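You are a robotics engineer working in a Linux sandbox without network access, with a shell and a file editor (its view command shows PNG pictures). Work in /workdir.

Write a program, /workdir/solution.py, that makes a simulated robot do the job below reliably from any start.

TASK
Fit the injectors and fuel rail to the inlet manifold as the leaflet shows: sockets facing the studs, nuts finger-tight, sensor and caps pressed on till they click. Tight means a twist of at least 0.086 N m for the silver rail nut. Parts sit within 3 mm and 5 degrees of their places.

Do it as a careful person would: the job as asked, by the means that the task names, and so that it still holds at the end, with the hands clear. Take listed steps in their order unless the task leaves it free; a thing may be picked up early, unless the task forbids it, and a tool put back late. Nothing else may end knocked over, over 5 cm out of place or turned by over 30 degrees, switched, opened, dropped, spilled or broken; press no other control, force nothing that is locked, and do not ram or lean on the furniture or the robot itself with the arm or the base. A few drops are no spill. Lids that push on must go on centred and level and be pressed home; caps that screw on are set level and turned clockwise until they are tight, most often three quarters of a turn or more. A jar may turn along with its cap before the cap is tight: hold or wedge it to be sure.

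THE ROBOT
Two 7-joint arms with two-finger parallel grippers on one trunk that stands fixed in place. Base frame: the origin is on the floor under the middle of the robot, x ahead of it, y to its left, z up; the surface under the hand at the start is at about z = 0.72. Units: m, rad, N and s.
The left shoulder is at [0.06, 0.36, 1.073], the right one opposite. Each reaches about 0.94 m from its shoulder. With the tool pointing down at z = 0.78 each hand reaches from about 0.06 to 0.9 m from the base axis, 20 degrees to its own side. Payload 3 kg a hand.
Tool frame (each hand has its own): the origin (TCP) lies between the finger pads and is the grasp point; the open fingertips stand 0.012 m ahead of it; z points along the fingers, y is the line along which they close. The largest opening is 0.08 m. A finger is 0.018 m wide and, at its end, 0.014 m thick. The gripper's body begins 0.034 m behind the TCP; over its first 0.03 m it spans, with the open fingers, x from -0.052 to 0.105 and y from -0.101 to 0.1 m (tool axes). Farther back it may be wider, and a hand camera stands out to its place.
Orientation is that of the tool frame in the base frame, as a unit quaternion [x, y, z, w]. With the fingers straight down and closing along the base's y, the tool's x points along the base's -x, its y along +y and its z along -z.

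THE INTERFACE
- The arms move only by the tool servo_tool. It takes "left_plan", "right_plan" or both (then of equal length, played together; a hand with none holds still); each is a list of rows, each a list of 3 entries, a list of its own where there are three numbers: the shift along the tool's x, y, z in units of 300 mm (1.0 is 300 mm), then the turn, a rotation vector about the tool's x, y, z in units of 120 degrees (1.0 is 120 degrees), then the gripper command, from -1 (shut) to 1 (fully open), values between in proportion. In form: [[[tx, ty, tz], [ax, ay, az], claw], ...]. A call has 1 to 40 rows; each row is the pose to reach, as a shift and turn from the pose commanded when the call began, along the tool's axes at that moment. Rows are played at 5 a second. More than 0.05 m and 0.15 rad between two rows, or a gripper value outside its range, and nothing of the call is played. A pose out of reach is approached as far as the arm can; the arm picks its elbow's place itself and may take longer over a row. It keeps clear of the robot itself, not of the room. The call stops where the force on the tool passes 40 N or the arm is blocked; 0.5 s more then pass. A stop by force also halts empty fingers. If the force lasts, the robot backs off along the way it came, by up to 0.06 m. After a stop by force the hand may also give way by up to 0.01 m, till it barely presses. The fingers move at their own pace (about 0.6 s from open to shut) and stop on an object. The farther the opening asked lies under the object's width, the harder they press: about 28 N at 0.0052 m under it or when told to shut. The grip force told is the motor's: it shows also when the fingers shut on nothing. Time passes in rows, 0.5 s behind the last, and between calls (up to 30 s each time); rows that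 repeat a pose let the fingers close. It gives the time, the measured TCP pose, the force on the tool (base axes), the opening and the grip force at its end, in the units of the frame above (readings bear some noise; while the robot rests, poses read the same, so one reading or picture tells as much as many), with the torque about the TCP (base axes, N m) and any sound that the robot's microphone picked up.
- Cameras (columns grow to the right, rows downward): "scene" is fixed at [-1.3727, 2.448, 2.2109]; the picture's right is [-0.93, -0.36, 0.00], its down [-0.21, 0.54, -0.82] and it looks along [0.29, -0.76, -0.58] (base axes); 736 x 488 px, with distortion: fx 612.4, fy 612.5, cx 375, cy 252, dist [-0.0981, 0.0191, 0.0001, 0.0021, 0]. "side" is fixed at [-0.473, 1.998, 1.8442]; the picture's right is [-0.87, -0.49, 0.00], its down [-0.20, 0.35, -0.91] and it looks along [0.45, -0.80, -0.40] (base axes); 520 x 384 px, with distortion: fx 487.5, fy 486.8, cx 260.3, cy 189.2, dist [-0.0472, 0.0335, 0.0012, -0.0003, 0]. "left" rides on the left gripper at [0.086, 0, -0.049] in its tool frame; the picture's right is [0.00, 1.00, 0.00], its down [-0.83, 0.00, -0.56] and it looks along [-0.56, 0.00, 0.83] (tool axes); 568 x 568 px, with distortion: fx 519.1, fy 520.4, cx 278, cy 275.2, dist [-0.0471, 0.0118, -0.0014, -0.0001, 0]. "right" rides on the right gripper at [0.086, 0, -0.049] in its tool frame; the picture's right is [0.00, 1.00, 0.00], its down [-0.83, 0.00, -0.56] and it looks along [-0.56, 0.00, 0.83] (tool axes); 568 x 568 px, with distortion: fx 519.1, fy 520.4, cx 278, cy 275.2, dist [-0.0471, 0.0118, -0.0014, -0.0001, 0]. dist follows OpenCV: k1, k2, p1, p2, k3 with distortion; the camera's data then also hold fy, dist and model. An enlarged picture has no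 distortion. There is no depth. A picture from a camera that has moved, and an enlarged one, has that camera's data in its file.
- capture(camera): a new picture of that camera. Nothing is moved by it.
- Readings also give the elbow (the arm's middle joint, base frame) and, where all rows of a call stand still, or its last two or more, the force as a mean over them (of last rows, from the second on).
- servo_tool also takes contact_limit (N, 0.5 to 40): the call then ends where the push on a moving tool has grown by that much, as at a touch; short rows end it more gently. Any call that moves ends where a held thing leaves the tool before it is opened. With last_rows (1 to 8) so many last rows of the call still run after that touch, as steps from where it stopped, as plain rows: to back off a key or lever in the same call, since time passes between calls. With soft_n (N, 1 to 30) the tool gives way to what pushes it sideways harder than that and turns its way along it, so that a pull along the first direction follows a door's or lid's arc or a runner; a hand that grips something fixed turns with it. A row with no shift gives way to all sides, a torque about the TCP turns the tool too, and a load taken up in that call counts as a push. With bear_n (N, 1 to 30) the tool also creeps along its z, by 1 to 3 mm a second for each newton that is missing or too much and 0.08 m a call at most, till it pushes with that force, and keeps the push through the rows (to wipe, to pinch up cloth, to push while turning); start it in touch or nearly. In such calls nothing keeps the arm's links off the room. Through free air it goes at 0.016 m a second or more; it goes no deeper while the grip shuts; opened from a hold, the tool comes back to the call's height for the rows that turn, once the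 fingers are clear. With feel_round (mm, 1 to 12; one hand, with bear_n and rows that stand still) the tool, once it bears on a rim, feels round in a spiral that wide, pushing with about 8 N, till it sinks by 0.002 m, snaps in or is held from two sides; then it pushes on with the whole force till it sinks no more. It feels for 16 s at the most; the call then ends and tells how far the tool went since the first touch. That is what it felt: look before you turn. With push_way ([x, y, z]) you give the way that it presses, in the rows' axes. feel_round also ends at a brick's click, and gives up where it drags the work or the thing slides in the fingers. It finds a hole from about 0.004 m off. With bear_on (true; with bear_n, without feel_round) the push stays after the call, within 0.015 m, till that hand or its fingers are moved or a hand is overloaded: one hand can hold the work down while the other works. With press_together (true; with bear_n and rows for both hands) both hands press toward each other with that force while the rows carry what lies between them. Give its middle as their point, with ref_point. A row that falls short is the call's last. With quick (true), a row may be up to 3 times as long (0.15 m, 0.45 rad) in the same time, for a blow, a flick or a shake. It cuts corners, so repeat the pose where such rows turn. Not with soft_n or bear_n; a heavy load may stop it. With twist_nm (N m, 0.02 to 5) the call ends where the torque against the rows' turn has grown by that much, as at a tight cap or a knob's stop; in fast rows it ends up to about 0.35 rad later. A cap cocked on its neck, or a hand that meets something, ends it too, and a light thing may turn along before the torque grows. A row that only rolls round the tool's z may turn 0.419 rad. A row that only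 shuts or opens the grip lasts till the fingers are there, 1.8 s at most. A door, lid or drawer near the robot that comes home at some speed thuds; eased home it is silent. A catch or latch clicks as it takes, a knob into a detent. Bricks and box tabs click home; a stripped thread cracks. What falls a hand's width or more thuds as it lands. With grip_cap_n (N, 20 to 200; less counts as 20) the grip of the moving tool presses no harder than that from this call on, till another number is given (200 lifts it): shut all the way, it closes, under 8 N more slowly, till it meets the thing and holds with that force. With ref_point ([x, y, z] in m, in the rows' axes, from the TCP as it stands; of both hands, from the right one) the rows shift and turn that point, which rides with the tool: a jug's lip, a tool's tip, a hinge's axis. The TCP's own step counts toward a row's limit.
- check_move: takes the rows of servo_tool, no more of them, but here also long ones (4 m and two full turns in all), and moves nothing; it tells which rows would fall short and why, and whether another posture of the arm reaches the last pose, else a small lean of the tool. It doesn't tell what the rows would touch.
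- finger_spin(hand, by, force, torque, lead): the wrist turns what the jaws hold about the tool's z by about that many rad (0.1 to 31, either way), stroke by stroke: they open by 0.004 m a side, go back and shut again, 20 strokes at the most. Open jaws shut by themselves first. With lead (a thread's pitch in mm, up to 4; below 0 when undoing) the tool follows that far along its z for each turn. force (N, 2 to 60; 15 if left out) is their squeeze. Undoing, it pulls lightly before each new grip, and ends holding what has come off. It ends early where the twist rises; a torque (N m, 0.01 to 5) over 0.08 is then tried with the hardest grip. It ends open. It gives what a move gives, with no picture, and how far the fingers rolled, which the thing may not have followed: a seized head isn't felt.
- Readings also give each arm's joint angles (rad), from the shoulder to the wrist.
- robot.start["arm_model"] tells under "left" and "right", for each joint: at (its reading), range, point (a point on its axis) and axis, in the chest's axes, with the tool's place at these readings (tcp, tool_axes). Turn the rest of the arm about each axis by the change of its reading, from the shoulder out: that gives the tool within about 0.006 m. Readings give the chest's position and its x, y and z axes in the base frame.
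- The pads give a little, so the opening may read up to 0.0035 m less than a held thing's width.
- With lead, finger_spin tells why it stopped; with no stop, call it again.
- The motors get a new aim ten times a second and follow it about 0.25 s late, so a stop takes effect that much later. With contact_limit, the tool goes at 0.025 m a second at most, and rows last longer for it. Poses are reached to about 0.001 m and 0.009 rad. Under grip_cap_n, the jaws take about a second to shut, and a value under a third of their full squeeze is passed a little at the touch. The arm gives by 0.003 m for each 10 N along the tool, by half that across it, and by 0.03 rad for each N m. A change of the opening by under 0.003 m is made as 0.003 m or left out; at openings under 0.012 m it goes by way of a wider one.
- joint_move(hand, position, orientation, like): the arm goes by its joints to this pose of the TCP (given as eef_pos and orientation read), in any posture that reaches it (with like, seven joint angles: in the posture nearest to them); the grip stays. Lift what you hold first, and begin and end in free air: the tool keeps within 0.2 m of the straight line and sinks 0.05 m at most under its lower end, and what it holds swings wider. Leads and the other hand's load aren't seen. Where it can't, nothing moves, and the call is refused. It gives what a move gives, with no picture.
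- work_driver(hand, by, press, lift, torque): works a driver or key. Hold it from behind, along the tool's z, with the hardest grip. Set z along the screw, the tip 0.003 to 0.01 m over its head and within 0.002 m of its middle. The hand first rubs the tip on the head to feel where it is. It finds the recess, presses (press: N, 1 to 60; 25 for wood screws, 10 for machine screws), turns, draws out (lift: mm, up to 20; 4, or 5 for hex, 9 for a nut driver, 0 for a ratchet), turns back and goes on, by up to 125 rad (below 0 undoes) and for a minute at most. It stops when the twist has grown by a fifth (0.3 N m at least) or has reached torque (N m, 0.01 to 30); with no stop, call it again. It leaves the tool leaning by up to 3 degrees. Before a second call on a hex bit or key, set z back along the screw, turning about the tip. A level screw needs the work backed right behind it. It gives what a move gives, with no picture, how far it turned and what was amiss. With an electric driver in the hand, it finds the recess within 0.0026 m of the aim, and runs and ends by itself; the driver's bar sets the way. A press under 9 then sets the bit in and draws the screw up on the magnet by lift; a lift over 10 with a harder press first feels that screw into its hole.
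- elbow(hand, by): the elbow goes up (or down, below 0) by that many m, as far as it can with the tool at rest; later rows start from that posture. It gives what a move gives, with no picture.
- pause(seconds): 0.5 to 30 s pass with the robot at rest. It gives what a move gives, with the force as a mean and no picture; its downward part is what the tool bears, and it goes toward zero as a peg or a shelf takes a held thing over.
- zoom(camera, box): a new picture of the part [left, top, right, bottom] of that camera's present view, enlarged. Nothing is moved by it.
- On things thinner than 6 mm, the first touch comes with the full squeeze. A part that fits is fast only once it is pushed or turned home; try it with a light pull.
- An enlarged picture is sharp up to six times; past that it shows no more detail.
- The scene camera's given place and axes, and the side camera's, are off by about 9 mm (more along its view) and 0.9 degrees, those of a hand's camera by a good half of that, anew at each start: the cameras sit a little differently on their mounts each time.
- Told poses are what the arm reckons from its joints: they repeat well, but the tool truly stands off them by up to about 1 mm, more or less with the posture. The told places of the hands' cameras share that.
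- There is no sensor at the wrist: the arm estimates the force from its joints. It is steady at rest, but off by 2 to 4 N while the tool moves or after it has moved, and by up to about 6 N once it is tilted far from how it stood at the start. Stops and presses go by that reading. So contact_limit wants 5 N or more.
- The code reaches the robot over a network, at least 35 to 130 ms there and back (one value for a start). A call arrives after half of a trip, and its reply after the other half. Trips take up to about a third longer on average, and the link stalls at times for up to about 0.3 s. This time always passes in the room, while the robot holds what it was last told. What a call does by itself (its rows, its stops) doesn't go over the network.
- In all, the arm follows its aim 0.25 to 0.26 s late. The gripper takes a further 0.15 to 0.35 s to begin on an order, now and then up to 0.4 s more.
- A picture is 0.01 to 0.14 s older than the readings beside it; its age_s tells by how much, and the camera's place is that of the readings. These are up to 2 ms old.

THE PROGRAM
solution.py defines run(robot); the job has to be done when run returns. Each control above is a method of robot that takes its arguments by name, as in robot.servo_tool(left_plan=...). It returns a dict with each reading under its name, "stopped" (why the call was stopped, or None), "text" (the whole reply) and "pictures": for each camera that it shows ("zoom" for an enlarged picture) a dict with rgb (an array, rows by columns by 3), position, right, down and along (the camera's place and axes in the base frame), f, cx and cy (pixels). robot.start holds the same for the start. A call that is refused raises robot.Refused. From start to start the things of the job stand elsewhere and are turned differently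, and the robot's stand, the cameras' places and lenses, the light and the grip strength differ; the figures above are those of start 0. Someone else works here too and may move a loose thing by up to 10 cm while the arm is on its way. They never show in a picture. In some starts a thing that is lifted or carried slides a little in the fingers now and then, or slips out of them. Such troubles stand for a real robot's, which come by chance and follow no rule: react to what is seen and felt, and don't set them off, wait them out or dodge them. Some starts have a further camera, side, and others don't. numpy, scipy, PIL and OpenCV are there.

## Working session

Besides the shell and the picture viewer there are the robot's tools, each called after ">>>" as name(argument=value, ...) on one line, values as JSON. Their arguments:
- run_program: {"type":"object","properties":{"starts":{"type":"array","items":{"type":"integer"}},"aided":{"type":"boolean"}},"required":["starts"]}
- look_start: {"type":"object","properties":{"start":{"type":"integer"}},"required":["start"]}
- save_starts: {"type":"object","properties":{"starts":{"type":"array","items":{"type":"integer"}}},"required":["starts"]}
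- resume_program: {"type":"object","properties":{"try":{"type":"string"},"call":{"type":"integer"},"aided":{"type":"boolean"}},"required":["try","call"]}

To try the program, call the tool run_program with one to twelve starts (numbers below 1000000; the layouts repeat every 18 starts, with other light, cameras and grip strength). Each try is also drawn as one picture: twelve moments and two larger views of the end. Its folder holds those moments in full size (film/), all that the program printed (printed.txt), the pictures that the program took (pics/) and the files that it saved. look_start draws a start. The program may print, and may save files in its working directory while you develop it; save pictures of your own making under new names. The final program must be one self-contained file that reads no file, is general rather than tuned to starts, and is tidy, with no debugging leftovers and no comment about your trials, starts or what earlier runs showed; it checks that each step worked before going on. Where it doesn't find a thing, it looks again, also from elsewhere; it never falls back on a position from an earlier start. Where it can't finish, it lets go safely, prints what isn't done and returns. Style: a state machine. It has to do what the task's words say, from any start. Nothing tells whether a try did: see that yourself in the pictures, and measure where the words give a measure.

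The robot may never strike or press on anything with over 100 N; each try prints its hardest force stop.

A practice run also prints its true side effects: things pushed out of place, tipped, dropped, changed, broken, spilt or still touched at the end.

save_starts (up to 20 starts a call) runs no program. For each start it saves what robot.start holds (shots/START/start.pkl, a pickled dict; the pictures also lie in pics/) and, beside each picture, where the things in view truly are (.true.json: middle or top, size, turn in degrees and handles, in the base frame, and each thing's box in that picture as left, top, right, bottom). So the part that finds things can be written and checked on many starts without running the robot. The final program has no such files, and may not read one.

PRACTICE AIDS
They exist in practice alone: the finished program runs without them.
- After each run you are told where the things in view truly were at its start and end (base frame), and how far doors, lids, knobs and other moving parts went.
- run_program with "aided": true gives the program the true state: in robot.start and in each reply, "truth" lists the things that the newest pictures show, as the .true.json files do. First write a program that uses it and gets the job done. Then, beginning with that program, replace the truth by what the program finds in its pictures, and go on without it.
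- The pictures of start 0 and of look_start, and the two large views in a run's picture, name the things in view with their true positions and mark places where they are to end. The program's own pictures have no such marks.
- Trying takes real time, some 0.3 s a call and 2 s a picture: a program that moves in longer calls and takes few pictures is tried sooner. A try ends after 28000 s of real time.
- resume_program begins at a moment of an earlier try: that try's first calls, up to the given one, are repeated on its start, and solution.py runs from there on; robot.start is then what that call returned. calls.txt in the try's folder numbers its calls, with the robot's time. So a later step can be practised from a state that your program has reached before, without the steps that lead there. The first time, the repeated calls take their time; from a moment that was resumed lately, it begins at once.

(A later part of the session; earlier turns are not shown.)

```bash
cd /workdir; cat src/g_job.py
```

```text
# ---------------------------------------------------------------------------------------------
# The job
# ---------------------------------------------------------------------------------------------

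SWEEP = [(0.46, 0.14, 0.42), (0.67, 0.14, 0.3), (0.67, 0.47, 0.3), (0.46, 0.47, 0.42)]     # x, y and pitch
SECOND_SWEEP = [(0.36, 0.30, 0.3), (0.56, 0.0, 0.1), (0.74, 0.25, 0.45), (0.70, 0.60, 0.45), (0.42, 0.62, 0.2)]
SNAPPING = (*CAPS, SENSOR)
PITCH, THREAD = 1.25 * MM, 7.5 * MM         # a nut slides on till it is so far above its seat
BARE_STUD = 19 * MM                         # fingers that end a stroke less far apart have had no nut between them
TWIST = 0.13                                # N m, half as much again as is asked
HOVER = 15 * MM
GENTLE = 3 * MM                             # a row's length where a part comes down
SETBACKS = (Trouble, ValueError, cv2.error)     # the last two come of pictures that can't be fitted
PATIENCE = 120                              # states for one seat


class Job:
    """The state machine. Each state is a method that gives the next one, or raises Trouble."""

    def __init__(self, robot):
        self.link = Link(robot)
        self.arms = [Arm(self.link, name) for name in ('left', 'right')]
        self.bench = Bench()
        self.seats = leaflet_seats()
        self.arm = self.arms[1]         # the one at work; the other is parked before it moves
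        self.views = []
        self.seat = self.hop = None
        self.hemmed = None              # a part that no neat grip takes to its seat
        self.held = None                # the part in the hand
        self.home = None                # the tool's pose with that part in its place
        self.sought = None              # where a lost part was last
        self.clues = []                 # the views in which it was missed
        self.shunned = []               # tool poses that have failed
        self.misses = 0                 # how often the held part has not got to its place
        self.review_due = False

    def run(self):
        state = self.survey
        while state is not None:
            seat = self.seat or self.seats[-1]
            seat.effort += 1
            try:
                state = state() if seat.effort < PATIENCE else self.give_up()
            except SETBACKS as trouble:
                print(f'Trouble in {state.__name__}: {trouble}')
                seat.effort += 3
                state = self.recover

    # ----- helpers -----

    def use(self, arm):
        if arm is not self.arm:
            self.park()
            self.arm = arm
        return arm

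    def park(self):
        self.arm.travel(pose(DOWN, (0.4, 0.6 * self.arm.side, 1.12)), self.bench)

    def sweep(self, stations):
        """Wide views from above the bench."""
        for arm in self.arms:
            for x, y, pitch in stations:
                tool = pose(DOWN @ turn(pitch * EY), (x, y * arm.side, 1.12))
                if np.isfinite(arm.chain.solve(tool[None])[1][0]):
                    self.use(arm).travel(tool, self.bench, opening=WIDE)
                    yield arm.look()

    def views_of(self, point, arms, directions, distances=(0.3, 0.38, 0.46), radius=None):
        """Views of a point from some slants and headings, each by the first arm that can take it."""
        for slant, heading in directions:
            for arm in arms:
                if (tool := arm.viewpoint(point, distances, slant * DEG, heading * DEG, self.bench)) is not None:
                    self.use(arm).travel(tool, self.bench, opening=WIDE)
                    yield arm.look(point if radius else None, radius)
                    break

    def nearest_arms(self, point):
        return sorted(self.arms, key=lambda arm: -arm.side * point[1] - 0.1 * (arm is self.arm))

    def planner(self, part, arms=None):
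        return Planner(self.bench, arms or self.arms, part, self.shunned)

    def follow_hand(self):
        self.held.pose = self.arm.tool @ inverse(self.hop.grip)

    def is_holding(self):
        return self.arm.opening > max(self.arm.aim + 0.7 * MM, 3.5 * MM)

    def let_go(self):
        arm = self.arm
        if self.held is not None:
            arm.grip(self.hop.width + 7 * MM)
        self.held = None
        arm.go(arm.tool @ shift(z=-0.015), step=0.008)
        arm.go(arm.tool @ shift(z=0.015 - BACK_OFF), step=0.025, rest=1)

    def lose(self, part, views=()):
        self.bench.forget(part)
        self.sought, self.clues, self.held = part.point, list(views), None

    def height_left(self):
        return self.arm.tool[2, 3] - self.home[2, 3]

    # ----- finding things -----

    def survey(self):
        """Find the bench top, the manifold and the leaflet."""
        bench = self.bench
        for stations in (SWEEP, SECOND_SWEEP):
            self.views += self.sweep(stations)
            bench.find_outline(self.views)
            bench.manifold = bench.find_large(MANIFOLD, PLATE, self.views, [0.02])
            if bench.manifold is not None:
                bench.leaflet = bench.find_large(LEAFLET, PAPER, self.views, [0.05, 0.12, 0.2])
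                return self.calibrate
        return self.give_up

    def calibrate(self):
        """Measure the manifold's place and the cameras' mounts together, then find the parts."""
        bench, fits = self.bench, []
        for arm in self.arms[::-1]:
            views = list(self.views_of(apply(bench.manifold, (0.01, 0, 0.06)), [arm], ((35, -65), (5, -10), (45, 0), (35, 65))))
            self.views += views
            if views:
                fits.append((*fit_edges(MANIFOLD, bench.manifold, views, (10, 10, 3, 0, 0, 3), 8 * MM, calibrate=True), arm, views))
        if not fits:
            return self.give_up
        best = max(fits, key=lambda fit: fit[1])[0]
        agreeing = [T for T, *_ in fits if gap(T, best)[0] < 2.5 * MM]
        for T, _, arm, views in fits:
            if gap(T, best)[0] >= 2.5 * MM:
                arm.camera.mount = arm.told_mount
                fit_edges(MANIFOLD, best, views, (1, 1, 1, 0, 0, 0.2), 10 * MM, calibrate=True)
        bench.manifold = between(agreeing[0], agreeing[-1], 0.5)
        bench.height = bench.manifold[2, 3] + 0.5 * MM
        bench.scan(self.views)
        self.views = None
        return self.choose

    def search(self):
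        """Look round, first where a lost part was last, till all parts of the next seat's kind are found."""
        def around(point, directions):
            return self.views_of(point, self.nearest_arms(point), directions) if point is not None else ()
        middle = apply(self.bench.manifold, (0.01, 0, 0.03))
        looks = itertools.chain(around(self.sought, ((10, 0), (30, 70), (30, -70))), self.sweep(SWEEP),
                                around(middle, ((0, 0), (25, 100), (25, -100), (15, 180))), self.sweep(SECOND_SWEEP))
        views, self.sought, self.clues = self.clues, None, []
        self.bench.scan(views)
        while self.bench.missing(self.seat.kind) and (view := next(looks, None)):
            views = views[-2:] + [view]
            self.bench.scan(views, [view])
        if not self.bench.loose(self.seat.kind):
            self.seat.effort += PATIENCE // 4
            print(f'No {self.seat.kind.name} is to be seen')
        return self.choose

    # ----- moving a part -----

    def choose(self):
        """Take the leaflet's next seat, and plan a hop for one of the parts that fit it."""
        seat = next((seat for seat in self.seats if seat.part is None), None)
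        if seat is not self.seat:
            self.seat, self.shunned = seat, []
            self.review_due |= seat is None or seat.kind is RAIL
        if self.review_due:
            return self.review
        if seat is None:
            return self.finish
        parts = self.bench.loose(seat.kind)
        if not parts:
            return self.search
        if self.hop is not None and self.hop.part in parts and not self.shunned:
            parts = [self.hop.part]
        routes = {part: self.planner(part).route(part.pose, seat, part.standing) for part in parts}
        self.hemmed = next((part for part, hop in routes.items() if hop is None), None)
        if self.hemmed is not None:
            return self.extract if self.hemmed.inspected else self.inspect
        self.hop = (max if seat.kind is INJECTOR and not self.shunned else min)(routes.values(), key=lambda hop: hop.cost)
        return self.approach

    def close_views(self, part, arms):
        shape, heading = part.kind.shape, (0, 50, -50)[part.refusals % 3]
        directions = (30, heading + 60), (30, heading - 60)
        return list(self.views_of(apply(part.pose, shape.middle), arms, directions, (0.2, 0.26, 0.32), shape.radius + 0.025))

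    def inspect(self):
        """Look closely at a part for which no grip was found."""
        part = self.hemmed
        views = self.close_views(part, self.nearest_arms(part.point))
        seen = self.bench.refit(part, views)
        if seen is None:
            self.lose(part, views)
            return self.search
        part.pose, part.views, part.inspected = seen.pose, seen.views, True
        return self.choose

    def extract(self):
        """Plan a longer route for that part, or any pinch that takes it, or else a neighbour, to a free spot."""
        part = self.hemmed
        skin = apply(part.pose, part.kind.shape.skin)
        gaps = {other: distance(other.solids, skin).min() for other in self.bench.parts if not other.fitted}
        pinched = (self.planner(other).extraction() for other in sorted(gaps, key=gaps.get) if gaps[other] < 0.025)
        planner = self.planner(part)
        hop = planner.route(part.pose, self.seat, part.standing, spots=2) or next(filter(None, pinched), None) or planner.fishing()
        if hop is None:
            print(f'No grip reaches one {part.kind.name}')
            part.refusals, part.inspected = part.refusals + 1, False
            return self.choose
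        self.hop = hop
        return self.approach if hop.drag is None else self.fish

    def fish(self):
        """Bring the hand over a well; if the part's thin end isn't there yet, drag it there under the shut fingertips."""
        hop, bench = self.hop, self.bench
        arm, part = self.use(hop.arm), hop.part
        part.fished, part.inspected = part.fished + 1, False
        arm.travel(hop.pick @ shift(z=-0.075), bench, opening=hop.opening * (not hop.drag.any()))
        self.hop = hop._replace(pick=moved(hop.pick, bench.drift(arm.look(hop.pick[:3, 3], 0.06), MANIFOLD)))
        if not hop.drag.any():
            return self.pick
        start = moved(self.hop.pick @ shift(-2.5 * MM, 0, -2 * MM), -hop.drag / 2)
        arm.go(start @ shift(z=-0.035))
        if arm.creep(start, 6, GENTLE) > 14 * MM:
            raise Trouble('the fingers have met something')
        arm.go(moved(arm.tool, hop.drag), step=1 * MM, rest=2, bear_n=5)
        arm.creep(arm.tool @ shift(z=-0.05), 15)
        part.pose, part.views = moved(part.pose, 0.7 * hop.drag), []
        return self.inspect

    def approach(self):
        """Bring the open hand before the part, and look whether it lies as thought."""
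        hop, bench = self.hop, self.bench
        arm, part, shape = self.use(hop.arm), hop.part, hop.part.kind.shape
        before = hop.pick @ shift(z=-BACK_OFF)
        unsure = not bench.in_sight(part, before @ arm.camera.mount) or (not part.standing and bench.leans(part.kind, part.pose))
        views = self.close_views(part, [arm]) if unsure and not part.inspected else []
        self.shunned.append(hop.pick)
        arm.travel(before, bench, opening=hop.opening)
        self.shunned.pop()
        views.append(arm.look(apply(part.pose, shape.middle), shape.radius + 0.02))
        seen = bench.refit(part, views)
        if seen is None:
            self.lose(part, views)
            return self.search
        strayed = norm(seen.point - part.point)
        part.pose, part.views, part.inspected = seen.pose, seen.views, True
        planner = self.planner(part, [arm])
        hop = (planner.extraction(part.pose @ hop.grip) if hop.rough
               else next(iter(planner.hops(part.pose, part.standing, hop.target[None], hop.seat, 40)), None))
        if hop is None:
            return self.choose
        self.hop = hop
        length, swept = gap(arm.tool, self.hop.pick @ shift(z=-BACK_OFF))
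        return self.pick if length < 0.015 and swept < 0.25 and strayed < 6 * MM else self.approach

    def pick(self):
        hop, arm, part = self.hop, self.arm, self.hop.part
        self.shunned.append(hop.pick)
        part.inspected = False
        arm.go(hop.pick @ shift(z=-0.05), opening=hop.opening)
        if arm.creep(hop.pick @ shift(z=-0.016), 10) > 4 * MM or arm.creep(hop.pick) > 2.5 * MM:
            raise Trouble('the fingers have met something')
        x, _, z = apply(inverse(hop.pick), arm.tool[:3, 3])
        arm.grip(hop.width - 6 * MM if part.kind is SEAL else 0)
        as_planned = -(6.8 if part.kind is SEAL else 3.5) * MM < arm.opening - hop.width < 2.5 * MM
        if not self.is_holding() or not (as_planned or hop.rough):
            arm.grip(hop.opening)
            raise Trouble(f'the grip on the {part.kind.name} is wrong')
        self.hop, self.held, self.misses = hop._replace(grip=hop.grip @ shift(x, 0, z)), part, 0
        caught = arm.creep(moved(arm.tool, hop.lift), 15) > 8 * MM
        if not self.is_holding():
            self.held = None
            raise Trouble(f'the {part.kind.name} has fallen back')
        part.standing, part.views = False, []
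        if caught:
            raise Trouble(f'the {part.kind.name} is caught')
        self.shunned.pop()
        return self.carry if hop.drag is None else self.set_aside

    def carry(self):
        """Hold the part over its target, and see there how both really stand."""
        hop, arm, part, bench = self.hop, self.arm, self.held, self.bench
        self.follow_hand()
        if not self.is_holding():
            raise Trouble(f'the {part.kind.name} has slipped out')
        over = moved(hop.target @ hop.grip, ((hop.seat.way * MM if hop.seat else 0.03 * hop.rough) + HOVER) * EZ)
        arm.travel(over, bench, part)
        self.follow_hand()
        view = arm.look(apply(part.pose, 0.4 * part.kind.shape.middle), max(0.045, part.kind.shape.radius + 0.01))
        seen, sure = bench.in_hand(part, view, hop.width)
        self.hop = hop._replace(grip=inverse(seen) @ view.tool) if sure else hop
        self.follow_hand()
        if not self.is_holding():
            raise Trouble(f'the {part.kind.name} has slipped out')
        if hop.seat and not sure and self.seat.effort < PATIENCE // 2:
            return self.set_aside
        drift = bench.drift(view, hop.seat.shape) if hop.seat else np.zeros(3)
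        self.home = moved(hop.target @ self.hop.grip, drift)
        length, swept = gap(hop.grip, self.hop.grip)
        if length > 5 * MM or swept > 6 * DEG or (hop.seat and not self.planner(part).fits(arm, self.home, hop.width)):
            self.misses += 0.5
            return self.replan
        return self.insert if hop.seat else self.put_down

    def replan(self):
        """Find where the held part can go with the grip that it has; after two misses, put it down."""
        self.follow_hand()
        self.review_due |= self.misses >= 2
        hop = self.planner(self.held, [self.arm]).onward(self.hop, self.seat if self.misses < 2 else None)
        if hop is None or self.misses > 5:
            return self.set_aside
        self.hop = hop
        return self.carry

    def set_aside(self):
        """Lower the held part onto a free spot as it is, and look for it there."""
        arm, part = self.arm, self.held
        self.follow_hand()
        low = apply(part.pose, part.kind.shape.corners)[:, 2].min()
        spot = self.planner(part, [arm]).free_spots()[0]
        arm.travel(pose(arm.tool, spot + (arm.tool[2, 3] - low + 0.06) * EZ), self.bench, part)
        arm.creep(pose(arm.tool, spot), 6)
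        self.follow_hand()
        self.let_go()
        self.lose(part)
        return self.search

    def put_down(self):
        self.arm.creep(moved(self.home, -2 * MM * EZ), 6, GENTLE)
        return self.release

    def insert(self):
        """Lower the part into its seat, feeling for the hole if it lands on the rim."""
        arm, seat = self.arm, self.hop.seat
        snaps, clicks = seat.final and seat.kind in SNAPPING, self.link.clicks
        end = THREAD if seat.kind is NUT else 0
        lodged = end + (2.2 if seat.kind in (NUT, SEAL) else 4.5) * MM
        arm.creep(moved(self.home, (seat.way + 3) * MM * EZ))
        for limit in (7, 13):
            if self.height_left() > end + 1.5 * MM:
                arm.creep(moved(self.home, -2 * MM * EZ), limit, GENTLE)
        if self.height_left() > lodged:
            arm.push(10, feel_round=4)
        if self.height_left() > lodged:
            arm.creep(moved(arm.tool, -(self.height_left() + 2 * MM) * EZ), 8)
        if self.height_left() > lodged or not self.is_holding():
            raise Trouble(f'the {seat.kind.name} does not go in')
        for force in (14, 22, 30) if snaps else ():
            if self.link.clicks == clicks:
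                arm.press(force)
        self.held.clicked = self.link.clicks > clicks
        if seat.kind is NUT:
            self.held.pose = moved(self.hop.target, THREAD * EZ)
            self.home = moved(self.home, np.clip(self.height_left() - THREAD, -1.5 * MM, 1.5 * MM) * EZ)
            return self.tighten
        return self.release

    def tighten(self):
        """Run the nut down, keeping the fingers level with it, till it has twice withstood the twist."""
        arm, nut = self.arm, self.hop.part
        self.held, above, firm = None, nut.pose[2, 3] - self.hop.target[2, 3], 0
        for stint in range(8):
            if stint or arm.aim > 0:
                level = pose(swing(arm.tool[:3, 2], self.home[:3, 2]) @ arm.tool, self.home[:3, 3] + max(above, 0) * EZ)
                arm.creep(level)
            reply = self.link.call('finger_spin', hand=arm.name, by=15.5, lead=PITCH / MM, torque=TWIST)
            arm.aim = arm.opening
            above -= float(reply.get('fingers rolled', 0)) / (2 * math.pi) * PITCH
            firm = firm + 1 if any(word in (reply['stopped'] or '') for word in ('twist', 'too hard')) else 0
            if firm == 2 or above < -5 * MM:
                break
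        nut.clicked = firm == 2
        if arm.opening < BARE_STUD:
            self.let_go()
            self.lose(nut)
            return self.search
        return self.release

    def release(self):
        hop = self.hop
        self.let_go()
        hop.part.pose, hop.part.standing = hop.target, hop.seat is not None
        if hop.seat is None:
            hop.part.pose = hop.part.kind.settled(hop.target, self.bench.height)
        return self.check if hop.seat and hop.seat.final else self.choose

    # ----- checking -----

    def check(self):
        """See that the part sits in its seat."""
        seat, part = self.seat, self.hop.part
        view = self.arm.look(apply(part.pose, part.kind.shape.middle), max(0.04, part.kind.shape.radius + 0.01))
        if self.sits(seat, part, [view]) and (part.clicked or part.kind not in (*SNAPPING, NUT)):
            seat.part, part.fitted = part, True
            return self.choose
        print(f'The {part.kind.name} is not home yet')
        if part not in self.bench.parts:
            return self.search
        x, y, z = part.pose[:3, 3] - self.hop.target[:3, 3]
        return self.retighten if part.kind is NUT and math.hypot(x, y) < 3 * MM and z < THREAD + 2 * MM else self.choose

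    def retighten(self):
        """Come back to a nut that has taken its thread but isn't tight."""
        arm, hop = self.use(self.hop.arm), self.hop
        self.home = hop.target @ hop.grip
        arm.travel(self.home @ shift(z=-BACK_OFF), self.bench, opening=hop.width + 10 * MM)
        return self.tighten

    def sits(self, seat, part, views):
        """Whether a part sits in its seat; in doubt it is looked at closely. If not, what is known of it follows suit."""
        bench = self.bench
        for close, most, steepest in ((False, 1.2 * MM * len(views), 2.5 * DEG), (True, 2.5 * MM, 4 * DEG)):
            views = self.close_views(part, self.nearest_arms(part.point)) + views if close else views
            home = moved(seat.home(bench), bench.drift(views[0], MANIFOLD))
            seen = bench.near_seat(part, home, views)
            if seen is not None:
                swept = gap(seen, home)[1] if part.kind.symmetry == 1 else angle(seen[:3, 2], home[:3, 2]) / 1.5
                if norm(apply(seen, part.kind.key) - apply(home, part.kind.key)) < most and swept < steepest:
                    return True
        if seen is None:
            self.lose(part, views)
        else:
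            part.pose, part.views, part.standing, part.inspected = seen, views, True, True
        return False

    def review(self):
        """Look over the fitted parts that nothing sits on yet, and take back those that aren't in their seats."""
        done = [seat for seat in self.seats if seat.part is not None]
        seats = [seat for seat in done if seat.redone < 3 and not any(later.covers(seat) for later in done)]
        middle, views = apply(self.bench.manifold, (0, 0, 0.1)), {seat: [] for seat in seats}
        for _ in self.views_of(middle, self.nearest_arms(middle), ((30, 50), (30, -50)) if seats else ()):
            for seat in seats:
                views[seat].append(self.arm.look(seat.part.point, seat.kind.shape.radius + 0.03))
        self.review_due = False
        for seat in seats:
            if not self.sits(seat, seat.part, views[seat]):
                print(f'The {seat.kind.name} has not stayed in its place')
                seat.part.fitted, seat.part = False, None
                seat.redone += 1
        return self.choose

    # ----- trouble and the end -----

    def recover(self):
        """Get clear, and take up the job again from what the hand still holds."""
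        arm, hop, low = self.arm, self.hop, self.arm.tool[2, 3] < self.bench.height + 0.22
        if self.held is not None:
            self.follow_hand()
            if self.is_holding():
                self.misses += 1
                self.shunned.append(hop.target @ hop.grip)
                if not low or arm.creep(moved(arm.tool, 0.04 * EZ), 15) < 0.03:
                    return self.replan
                self.follow_hand()
                seated = gap(self.held.pose, hop.target)[0] < 0.02
                self.hop = hop._replace(target=self.held.pose, seat=hop.seat if seated else None)
                return self.release
            self.review_due = True
            if hop.seat and norm((self.held.pose - hop.target)[:2, 3]) < 6 * MM:
                self.held.clicked = False
                return self.release
            self.lose(self.held)
            self.sought = arm.tool[:3, 3] * (1, 1, 0) + self.bench.height * EZ
        if low:
            arm.creep(arm.tool @ shift(z=-0.05), 15)
        if self.views is not None:
            return self.survey
        self.bench.scan([arm.look()])
        return self.choose if self.sought is None else self.search

    def finish(self):
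        """Hold the hand well clear, above the work."""
        self.arm.travel(pose(DOWN, (0.46, self.bench.manifold[1, 3], 1.15)), self.bench, opening=WIDE)
        print('The job is done.')

    def give_up(self):
        """Set down what is held, take the hand clear, and say what is left."""
        try:
            if self.held is not None and self.is_holding():
                self.arm.creep(moved(self.arm.tool, -0.3 * EZ), 6)
                self.arm.grip(self.hop.width + 7 * MM)
            self.arm.creep(self.arm.tool @ shift(z=-0.05), 15)
            self.park()
        except SETBACKS as trouble:
            print(f'The hand could not be parked: {trouble}')
        left = Counter(seat.kind.name for seat in self.seats if seat.part is None)
        print('Not done:', ', '.join(f'{count} x {name}' for name, count in left.items()) or 'the last look')


def run(robot):
    Job(robot).run()
```

```bash
cd /workdir; cat src/f_plan.py
```

```text
# ---------------------------------------------------------------------------------------------
# Grips, and the route of a part to its seat
# ---------------------------------------------------------------------------------------------

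@dataclass(eq=False)
class Seat:
    """A place in the manifold's frame where a part goes straight down by some way till it is home (mm)."""
    kind: Kind
    spot: tuple
    height: float
    way: float
    final: bool = True
    part: Part = None
    effort: int = 0         # how many states have been spent on it
    redone: int = 0

    def home(self, bench):
        return bench.manifold @ shift(*np.array([*self.spot, self.height]) * MM)

    def targets(self, bench):
        """The poses that the part may have in it."""
        return self.home(bench) @ spins(12 if not self.final else ROUND if self.kind.symmetry > 1 else 1)

    def covers(self, other):
        """Whether a part in it sits on one in another seat."""
        return (self.kind, other.kind) in ((RAIL, INJECTOR), (RAIL, SPACER), (NUT, RAIL)) or (
            (self.kind, other.kind) == (INJECTOR, SEAL) and self.spot == other.spot)

    @property
    def shape(self):
        return MANIFOLD if self.final else RACK if self.kind is INJECTOR else BLOCK

    @property
    def sunk(self):
        """How much of the part ends up inside a hole."""
        return self.way * MM if self.kind in (SEAL, INJECTOR, SENSOR) else 0.0


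def leaflet_seats():
    return ([Seat(SEAL, spot, 56.5, 4) for spot in BOSSES] + [Seat(INJECTOR, spot, 44.5, 24) for spot in BOSSES]
            + [Seat(SPACER, spot, 109, 46) for spot in STUDS] + [Seat(RAIL, (0, 0), 115, 16)]
            + [Seat(NUT, spot, 143, 12) for spot in STUDS]
            + [Seat(RED_CAP, VALVE, 143, 12), Seat(YELLOW_CAP, NIPPLE, 72, 12), Seat(SENSOR, PORT, 67.5, 13)])


HOLDERS = [Seat(INJECTOR, spot, 6, 24, False) for spot in RACK_HOLES] + [Seat(SENSOR, BLOCK_HOLE, 7, 13, False)]

# Where the pads may bear (mm): across a width, between two heights on the z of a frame in the part.
Hold = namedtuple('Hold', 'width low high levels azimuths breadth toll frame', defaults=[(0,), (0,), 0, np.eye(4)])
ACROSS = [middle + by for middle in (90, 270) for by in (-45, -30, -20, -12, -6, 0, 6, 12, 20, 30, 45)] + [0, 180]
HOLDS = {
    SEAL: [Hold(19, 0.5, 11.5, (6, 9, 11.5, 14.5, 16))],
    SPACER: [Hold(17, 0.5, 29.5, (10, 17, 23, 28))],
    NUT: [Hold(13, 2, 11, (6.5, 9, 12, 14), breadth=(-3, 3)), Hold(16.5, 0.5, 10.5, (-1, 1, 3, 5.5, 8, 11), (83, 90, 97), toll=3)],
    RED_CAP: [Hold(15, 0.5, 16.5, (2, 5, 8, 11, 14, 17, 20))],
    YELLOW_CAP: [Hold(15, 0.5, 16.5, (2, 5, 8, 11, 14, 17, 20))],
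    INJECTOR: [Hold(17, 24, 66.5, (28, 33, 38), ACROSS), Hold(17, 24, 66.5, (56, 62), (0, 180)),
               Hold(30.5, 51, 61.5, (56, 59), (90, 270), frame=shift(-6.75 * MM)),
               Hold(9.1, 2, 24, (13,), ACROSS, toll=2), Hold(11.4, 67, 78, (77,), ACROSS, toll=2),
               Hold(11.8, 9, 21, (17, 20, 23), (90, 270), (-5, 0, 5), 1, shift(z=56.2 * MM) @ turn(-90 * DEG * EY))],
    SENSOR: [Hold(21.8, 15, 27, (15, 18, 21, 24, 27, 30), (0, 180), (-6, 0, 6)),
             Hold(37.9, 17.5, 26.5, (16, 19, 22, 25, 28), (90, 270), (-5, 0, 5), frame=shift(-7 * MM))],
    RAIL: [Hold(18.8, 13, 26, (21, 24), (90, 270), (-8, 0, 8), abs(y) / 40, shift(y=y * MM)) for y in (0, -12, 12)]
          + [Hold(21, 0.5, 10, (2, 4), (0, 180), toll=4)]
          + [Hold(20, 20, 50, (38, 44), (0, 180), toll=4, frame=shift(0, y * MM, 26 * MM) @ turn(-90 * DEG * EY)) for _, y in STUDS],
}
TILTS = np.array([0, 12, 24, 36, 48, 63, 70, 80, 90, 105, 120, 135, 155, 180]) * DEG
BACK_OFF = 0.06
ROLL = 0.56             # how steeply the line that the fingers close along may slope
Grips = namedtuple('Grips', 'tools widths costs depths')
Hop = namedtuple('Hop', 'arm part grip width opening pick lift target seat cost rough drag', defaults=[False, None])

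# Deep between two runners the fingers fit only round an injector's thin ends, and only at one place: midway, with
# the palm lying between the bosses and the plenum.
WELLS = np.array([(30, y, 0) for _, y in STUDS]) * MM
THIN_ENDS = np.outer([*range(3, 18), *range(73, 78)], EZ) * MM


@cache
def grips_of(kind):
    """The ways to hold a part: the tool's pose in its frame, the width, the cost and the fingers' lowest point."""
    found = []
    for width, low, high, levels, azimuths, breadth, toll, frame in HOLDS[kind]:
        lines = np.array([(u, 0, z) for u in breadth for z in np.arange(low, high, 0.25)]) * MM
        for tilt, level, bite in itertools.product([*TILTS, *-TILTS[1:-1]], levels, (9, 6.5, 4.5, 3, *[0] * (len(breadth) > 2))):
            T = shift(z=level * MM) @ turn(tilt * EY) @ DOWN @ shift(z=(bite - 12) * MM)
            u, _, z = apply(inverse(T), lines).T / MM
            inside = np.minimum(9 - np.abs(u), 8.5 - np.abs(z - 3.5))
            length = 0.25 * (inside > 0.8).sum() / len(breadth)
            if length > 2.5 and inside.max() > 2.2 and (bite == 9 or abs(math.sin(tilt)) > 0.7):
                cost = (4.5 / length) ** 2 + (2.6 / inside.max()) ** 2 + 0.25 * abs(math.sin(tilt)) + toll
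                found += [(frame @ turn(azimuth * DEG * EZ) @ T, width * MM, cost) for azimuth in azimuths]
    tools, widths, costs = map(np.array, zip(*found))
    free = HAND_FIELD.least(tools, kind.shape.skin) > 3.5 * MM
    for back in (0, 12 * MM, 24 * MM):
        room = batched(lambda some, openings: distance(kind.shape.solids, spread_out(some, finger_points(openings))).min(1),
                       tools @ shift(z=-back), widths + 5 * MM)
        free &= room > (0.3 if kind is NUT else 1.8) * MM
    return Grips(tools[free], widths[free], costs[free], spread_out(tools[free], FINGER.corners)[..., 2].min(1))


def pinches(tools, points):
    """What it costs to close the pads on a body's points from some tool poses; the poses centred on it; its widths."""
    x, y, z = np.moveaxis((points[None] - tools[:, None, :3, 3]).astype(np.float32) @ tools[:, :3, :3].astype(np.float32), -1, 0)
    inside = np.minimum(9 * MM - np.abs(x), 8.5 * MM - np.abs(z - 3.5 * MM))

    def bounds(where):
        return np.where(where, y, -1).max(1), np.where(where, y, 1).min(1)
    (high, low), (high_in, low_in) = bounds(inside > 0), bounds(inside > 3 * MM)
    most, least = bounds((np.abs(x) < 11 * MM) & (z < 13 * MM))
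    touches = [(inside > 0) & (np.abs(y - side[:, None]) < 0.6 * MM) for side in (high, low)]
    a, b = (np.stack([(x * touch).sum(1), (z * touch).sum(1)], 1) / (touch.sum(1)[:, None] + 1e-9) for touch in touches)
    width = np.maximum(high - low, 1 * MM)
    cost = ((high - low - high_in + low_in) / (1.2 * MM)) ** 2 + (norm(a - b) / width / 0.4) ** 2
    cost += ((most - least - width) / (2 * MM)) ** 2 + norm(tools[:, :3, 3] - points.mean(0)) / 0.05
    cost[(high_in - low_in < 6 * MM) | (most - least > 0.06)] = np.inf
    return cost, risen(tools, tools[:, :3, 1] * (most + least)[:, None] / 2), most - least


def risen(poses, by):
    poses = poses.copy()
    poses[:, :3, 3] += by
    return poses


def tightness(room, least, snug):
    """What it costs to have only so much room."""
    return np.where(room > least, (snug / np.maximum(room, 1e-6)) ** 2, np.inf)


def add_costs(cost, *tests):
    """Add to the costs what each test says of those that are still finite."""
    for test in tests:
        if len(left := np.flatnonzero(np.isfinite(cost))):
            cost[left] += test(left)
    return cost


class Planner:
    """Finds the next hop of a part: to its seat if a grip allows, else to a holder or a free spot first."""

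    def __init__(self, bench, arms, part, shunned=()):
        self.bench, self.arms, self.part, self.kind = bench, arms, part, part.kind
        self.room, self.grips = Room(bench, part), grips_of(part.kind)
        self.shunned, self.exits = shunned, {}

    def upright(self, poses):
        """For each pose of the part and each grip, whether the hand comes from above and clears the bench."""
        rows = np.einsum('pj,gjk->pgk', poses[:, 2], self.grips.tools)
        possible = (np.abs(rows[..., 1]) < ROLL) & (rows[..., 2] < -0.15)
        low = np.minimum((rows[possible, :3] @ HAND.corners.T).min(1) - 3 * MM, (rows[possible, :3] @ FINGER.corners.T).min(1))
        possible[possible] = low + rows[possible, 3] > self.bench.height + 0.5 * MM
        return possible

    def blocked(self, tools, openings, way):
        """Infinite where the hand can't move by a way, else zero."""
        cost = np.zeros(len(tools))
        for share in (0.3, 1.0):
            there = risen(tools, share * way)
            add_costs(cost, lambda k: np.where(self.room.body(there[k]) > 2 * MM, 0, np.inf),
                      lambda k: np.where(self.room.fingers(there[k], openings[k], floor=2) > 1.2 * MM, 0, np.inf))
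        return cost

    def narrowness(self, tools, openings):
        """The cost of the hand's standing in poses, and of backing out of them."""
        return add_costs(np.zeros(len(tools)), lambda k: tightness(self.room.body(tools[k]), 2 * MM, 5.5 * MM),
                         lambda k: tightness(self.room.fingers(tools[k], openings[k], floor=2), 1.2 * MM, 2 * MM),
                         lambda k: self.blocked(tools[k], openings[k], -tools[k, :3, 2] * BACK_OFF))

    def fits(self, arm, tool, width):
        """Whether the hand can stand in a pose at all."""
        tools = tool[None]
        return self.room.hand(tools, width)[0] > 0 and np.isfinite(self.effort(arm, tools)[0])

    def effort(self, arm, tools):
        """What it costs an arm to stand in poses and to back out of them."""
        postures, strain = arm.chain.solve(tools)
        backed, arrived = arm.chain.pursue(postures, tools @ shift(z=-BACK_OFF), 3)
        across = np.maximum(-arm.side * tools[:, 1, 3] - 0.15, 0)
        clear = self.room.links(arm.chain.forward(postures)[2]) > 0
        folded = np.maximum(backed[:, 3] - 2.58, 0) / 0.1
        return np.where(arrived & clear, strain + 8 * across + folded ** 2, np.inf)

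    def shyness(self, tools):
        """A cost for each time that a pose like one of these has failed."""
        cost = np.zeros(len(tools))
        for failed in self.shunned:
            away, alike = norm(tools[:, :3, 3] - failed[:3, 3]), np.einsum('nij,ij->nj', tools[:, :3, :3], failed[:3, :3])
            cost += 2 * (away < 12 * MM) * (alike.sum(1) > 2.9) + 0.7 * (away < 40 * MM) * (alike[:, 2] > 0.97)
        return cost

    def ways_out(self, T):
        """The ways to draw the part out from among the things round it, steepest first."""
        if T.tobytes() not in self.exits:
            ways = [EZ] + [apply(spin @ turn(slant * DEG * EY), EZ) for slant in (20, 38, 55) for spin in spins(8)]
            free = (way for way in ways if self.room.around(risen(np.array([T] * 4), np.outer((8, 16, 26, 40), way) * MM),
                                                            self.kind.shape.skin).min() > -1.5 * MM)
            first = next(free, EZ)
            self.exits[T.tobytes()] = [0.04 * way for way in (first, *itertools.islice(free, 0 if first is EZ else 3))]
        return self.exits[T.tobytes()]

    def picks(self, T, tools, widths, standing):
        """The costs of taking the part with some tool poses, with the openings to come with and the ways to lift it."""
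        openings = widths + 5 * MM
        cost = self.narrowness(tools, openings) + 3 * np.abs(tools[:, 2, 1]) + 1.5
        least = self.room.fingers(tools, openings, floor=9)
        for margin, relief in ((8 * MM, 1.0), (14 * MM, 0.5)):
            wider = (self.room.fingers(tools, widths + margin, floor=9) > np.minimum(least - 0.1 * MM, margin / 3)) & (openings > widths + margin / 2)
            openings, cost = np.where(wider, widths + margin, openings), cost - relief * wider
        lifts, stuck = np.zeros((len(tools), 3)), np.isfinite(cost)
        for way in [0.04 * EZ] if standing else self.ways_out(T):
            free = np.isfinite(add_costs(np.where(stuck, 0, np.inf), lambda k: self.blocked(tools[k], widths[k], way)))
            lifts[free], cost[free], stuck = way, cost[free] + 2 * (1 - unit(way)[2]), stuck & ~free
        lifts[stuck] = -tools[stuck, :3, 2] * 0.05
        cost[stuck] += np.inf if standing else 1.0
        return cost + self.shyness(tools), openings, lifts

    def placings(self, arm, tools, widths, seat, cost):
        """The costs of bringing the part down and letting go of it with some tool poses, added to those given."""
        cost = cost + self.shyness(tools) + 3 * np.abs(tools[:, 2, 1]) * (seat is None)
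        return add_costs(cost, lambda k: self.effort(arm, tools[k]),
                         lambda k: self.narrowness(tools[k], widths[k] + 6 * MM),
                         lambda k: self.blocked(tools[k], widths[k], EZ * ((seat.way if seat else 0) + 25) * MM))

    def hops(self, T, standing, targets, seat, bound):
        """The best hops from a pose to some others that cost less than a bound, cheapest first."""
        grips, poses, best = self.grips, self.kind.likenesses(T), {}
        can_pick, can_place = self.upright(poses), self.upright(targets)
        static = grips.costs + np.where(can_pick.any(0) & can_place.any(0), 0, np.inf)
        if seat:
            static[grips.depths < seat.sunk + 1.2 * MM] = np.inf
        if seat and seat.final:
            static += (5 if self.kind is not NUT else 1e4) * (1 + grips.tools[:, 2, 2])
        order = np.argsort(static)[:(static < bound).sum()]
        size = max(4, 400 // max(len(poses), len(targets)))
        for chunk in (order[first:first + size] for first in range(0, len(order), size)):
            if static[chunk[0]] + 0.8 > min([bound] + [hop.cost for hop in best.values()]):
                break
            p, g = np.nonzero(can_pick[:, chunk])
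            taking = poses[p] @ grips.tools[chunk[g]]
            base, openings, lifts = self.picks(T, taking, grips.widths[chunk[g]], standing)
            for arm in self.arms:
                turning = norm(rotation_vector(inverse(arm.tool) @ taking))
                cost = add_costs(base + static[chunk[g]] + 0.15 * turning, lambda k: self.effort(arm, taking[k]))
                taken = {g[k]: k for k in np.argsort(cost)[:(cost < bound).sum()][::-1]}
                t, h = np.nonzero(can_place[:, chunk] & np.isin(np.arange(len(chunk)), list(taken)))
                placing, widths = targets[t] @ grips.tools[chunk[h]], grips.widths[chunk[h]]
                total = self.placings(arm, placing, widths, seat, np.array([cost[taken[k]] for k in h]))
                for k in np.flatnonzero(total < bound):
                    j = taken[h[k]]
                    hop = Hop(arm, self.part, grips.tools[chunk[h[k]]], widths[k], openings[j], taking[j], lifts[j], targets[t[k]],
                              seat, total[k] + np.dot((1.5, 0.1), gap(taking[j], placing[k])))
                    best[t[k]] = min(hop, best.get(t[k], hop), key=lambda hop: hop.cost)
        found = []
        for arm in dict.fromkeys(hop.arm for hop in best.values()):
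            hops = [hop for hop in best.values() if hop.arm is arm]
            postures, _ = arm.chain.solve(np.array([tool for hop in hops for tool in (hop.pick, hop.target @ hop.grip)]))
            found += [hop._replace(cost=hop.cost + 0.1 * swept ** 2) for hop, swept in zip(hops, norm(postures[::2] - postures[1::2]))]
        return sorted(found, key=lambda hop: hop.cost)

    def free_spots(self):
        """Places on the bench with room all round: one near the part that some arm reaches, and one that all reach."""
        spots = np.array([(x, y, self.bench.height) for x in np.arange(0.39, 0.7, 0.03) for y in np.arange(-0.42, 0.61, 0.03)])
        room = distance(self.room.solids, spots + 0.01 * EZ, 0.3) - self.kind.shape.radius
        cost = 20 * np.maximum(0.07 - room, 0) + 3 * np.abs(spots[:, 0] - 0.54) + 2 * self.bench.hazard(spots + 0.12 * EZ)
        cost += 100 * (room < 0.015) + 10 * (0.14 - distance(self.room.solids, spots + 0.07 * EZ, 0.14))
        stretch = np.array([20 * np.maximum(norm(spots + 0.2 * EZ - arm.chain.points[0]) - 0.7, 0) for arm in self.arms])
        near = spots[np.argmin(cost + stretch.min(0) + 2 * norm(spots - self.part.point))]
        middle = spots[np.argmin(cost + stretch.max(0) + 2 * np.abs(spots[:, 1]))]
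        return [near, middle] if norm(near - middle) > 0.05 else [near]

    def stops(self, T, standing, spots):
        """Where the part may be put down on its way: sets of poses, each with its holder or None."""
        for holder in HOLDERS if not standing else ():
            above = risen(holder.home(self.bench)[None], 0.035 * EZ)
            if holder.kind is self.kind and self.room.around(above, self.kind.shape.skin)[0] > 4 * MM:
                yield holder.targets(self.bench), holder
        kind = self.kind
        turns = [norm(rotation_vector(kind.off_rest(T, rest))) for rest in kind.rests[:kind.steady]]
        for k, spot in itertools.product(np.argsort(turns), self.free_spots()) if spots else ():
            yield shift(*spot) @ kind.landings(kind.rests[k], kind.lean * DEG * (turns[k] > 1)), None

    def route(self, T, seat, standing=False, spots=1, bound=40):
        """The first hop of a cheap route from a pose to a seat, with the cost of the whole route; or None."""
        found = self.hops(T, standing, seat.targets(self.bench), seat, bound)[:1]
        usual = 5.0 if self.kind in (INJECTOR, SENSOR) else 1.0
        for targets, holder in self.stops(T, standing, spots):
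            ahead = 2.5 if holder else 4.0 + usual
            least = min([bound] + [hop.cost for hop in found])
            if least < ahead + (4.0 if holder else 3.0):
                continue
            for hop in self.hops(T, standing, targets, holder, least - ahead)[:3 if holder else 4 + 2 * spots]:
                toll = 1.5 if holder else 3.0
                there = hop.target if holder else self.kind.settled(hop.target, self.bench.height)
                if rest := self.route(there, seat, bool(holder), 0 if holder else spots - 1, least - hop.cost - toll):
                    found.append(hop._replace(cost=hop.cost + rest.cost + toll))
                    least = found[-1].cost
                    if rest.cost + toll < ahead + 2:
                        break
        return min(found, key=lambda hop: hop.cost, default=None)

    def onward(self, hop, seat):
        """For a part that is already held: the hop to a seat, if one is given and will do, or to a stop; or None."""
        options = [(seat.targets(self.bench), seat, 0)] if seat and not hop.rough else []
        options += [(targets, holder, 5 if holder else 8) for targets, holder in self.stops(self.part.pose, hop.rough, 1)]
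        as_held = resting(self.kind.shape, self.part.pose, self.kind.key)
        options += [(shift(*spot) @ spins(12) @ as_held, None, 12) for spot in self.free_spots()]
        found = []
        for targets, where, toll in options:
            tools = targets @ hop.grip
            possible = (np.abs(tools[:, 2, 1]) < ROLL) & (tools[:, 2, 2] < (-0.99 if where and self.kind is NUT else -0.1))
            cost = toll + 0.15 * norm(rotation_vector(inverse(hop.arm.tool) @ tools))
            cost = self.placings(hop.arm, tools, np.full(len(tools), hop.width), where, np.where(possible, cost, np.inf))
            found += [hop._replace(target=T, seat=where, cost=c) for T, c in zip(targets, cost) if np.isfinite(c)]
        return min(found, key=lambda hop: hop.cost, default=None)

    def pinch_costs(self, tools, points):
        """The costs of pinches that need not be neat, which fall steadily toward poses that have room."""
        def shortage(room, wanted):
            return (np.maximum(wanted - room, 0) / (1.5 * MM)) ** 2
        cost, tools, widths = map(np.concatenate, zip(*(pinches(some, points) for some in np.array_split(tools, len(tools) // 200 + 1))))
        add_costs(cost, lambda k: shortage(self.room.fingers(tools[k], widths[k] + 5 * MM, floor=1.5), 3.5 * MM),
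                  lambda k: shortage(np.minimum(self.room.body(tools[k]), HAND_FIELD.least(tools[k], points[::8])), 6 * MM),
                  lambda k: shortage(self.room.body(tools[k] @ shift(z=-0.02)), 5 * MM) + self.shyness(tools[k]))
        near = np.flatnonzero(cost < 20)
        cost[cost >= 20] += 20
        if len(near):
            cost[near] += np.minimum.reduce([self.effort(arm, tools[near]) for arm in self.arms] + [np.full(len(near), 20)])
        return cost, tools, widths

    def extraction(self, start=None):
        """A hop to a free spot, with any pinch that there is room for, near a given one or anywhere; or None."""
        T, random = self.part.pose, np.random.default_rng([len(self.shunned), self.part.refusals])
        points = apply(T, self.kind.shape.surface(1.5 * MM, 2.5 * MM))
        if start is None:
            tools = DOWN @ spins(360)[random.integers(360, size=12000)]
            tools = jittered(risen(tools, random.choice(points, len(tools)) + 3 * MM * EZ), 3 * MM, (0.25, 0.45, 0), random)
        else:
            tools = jittered(np.array([start] * 300), 1 * MM, 0.03, random)
        cost, tools, widths = self.pinch_costs(tools, points)
        cost, tools, widths = (values[np.argsort(cost)[:40]] for values in (cost, tools, widths))
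        for scale in np.geomspace(1 if start is None else 0.4, 0.15, 14):
            tries = self.pinch_costs(jittered(np.repeat(tools, 15, 0), 1.5 * MM * scale, 0.08 * scale, random), points)
            best = tries[0].reshape(-1, 15).argmin(1) + 15 * np.arange(len(tools))
            better = tries[0][best] < cost
            cost[better], tools[better], widths[better] = (values[best][better] for values in tries)
        extra, openings, lifts = self.picks(T, tools, widths, False)
        cost += extra
        for k in np.argsort(cost)[:(cost < 30).sum()]:
            efforts = {arm: self.effort(arm, tools[k:k + 1])[0] for arm in self.arms}
            for arm in sorted(self.arms, key=efforts.get):
                hop = Hop(arm, self.part, inverse(T) @ tools[k], widths[k], openings[k], tools[k], lifts[k], None, None, 0, True)
                if np.isfinite(efforts[arm]) and (hop := self.onward(hop, None)):
                    return hop._replace(cost=cost[k])
        return None

    def fishing(self):
        """For an injector between two runners, the hop from the nearest well, with the way to drag it there first; or None."""
        manifold = self.bench.manifold
        ends = apply(inverse(manifold) @ self.part.pose, THIN_ENDS)
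        well, end = min(itertools.product(WELLS, ends), key=lambda pair: norm((pair[0] - pair[1])[:2]))
        way = (well - end) * (1, 1, 0)
        if self.kind is not INJECTOR or self.part.fished > 7 or norm(way) > 0.03 or end[2] > 0.03:
            return None
        there = abs(way[0]) < 2 * MM and abs(way[1]) < 1.5 * MM
        tool = manifold @ shift(well[0] + 4.5 * MM, well[1] - there * way[1] / 3, max(end[2] + 10 * MM, 24.5 * MM))
        tool = tool @ turn(math.pi * EZ) @ DOWN
        pivot = manifold @ shift(*end)
        swung = pivot @ turn(-45 * DEG * EY) @ inverse(pivot) @ self.part.pose       # it droops as it comes out
        drag = manifold[:3, :3] @ np.clip(way / MM, (-6, -13, 0), (6, 13, 0)) * MM * (not there)
        efforts = {arm: self.effort(arm, moved(tool, 0.02 * EZ)[None])[0] for arm in self.arms}
        arm = min(efforts, key=efforts.get)
        hop = Hop(arm, self.part, inverse(swung) @ tool, 11 * MM, 14 * MM, tool, 0.1 * EZ, swung, None, 0, True, drag)
        return hop if np.isfinite(efforts[arm]) else None
```

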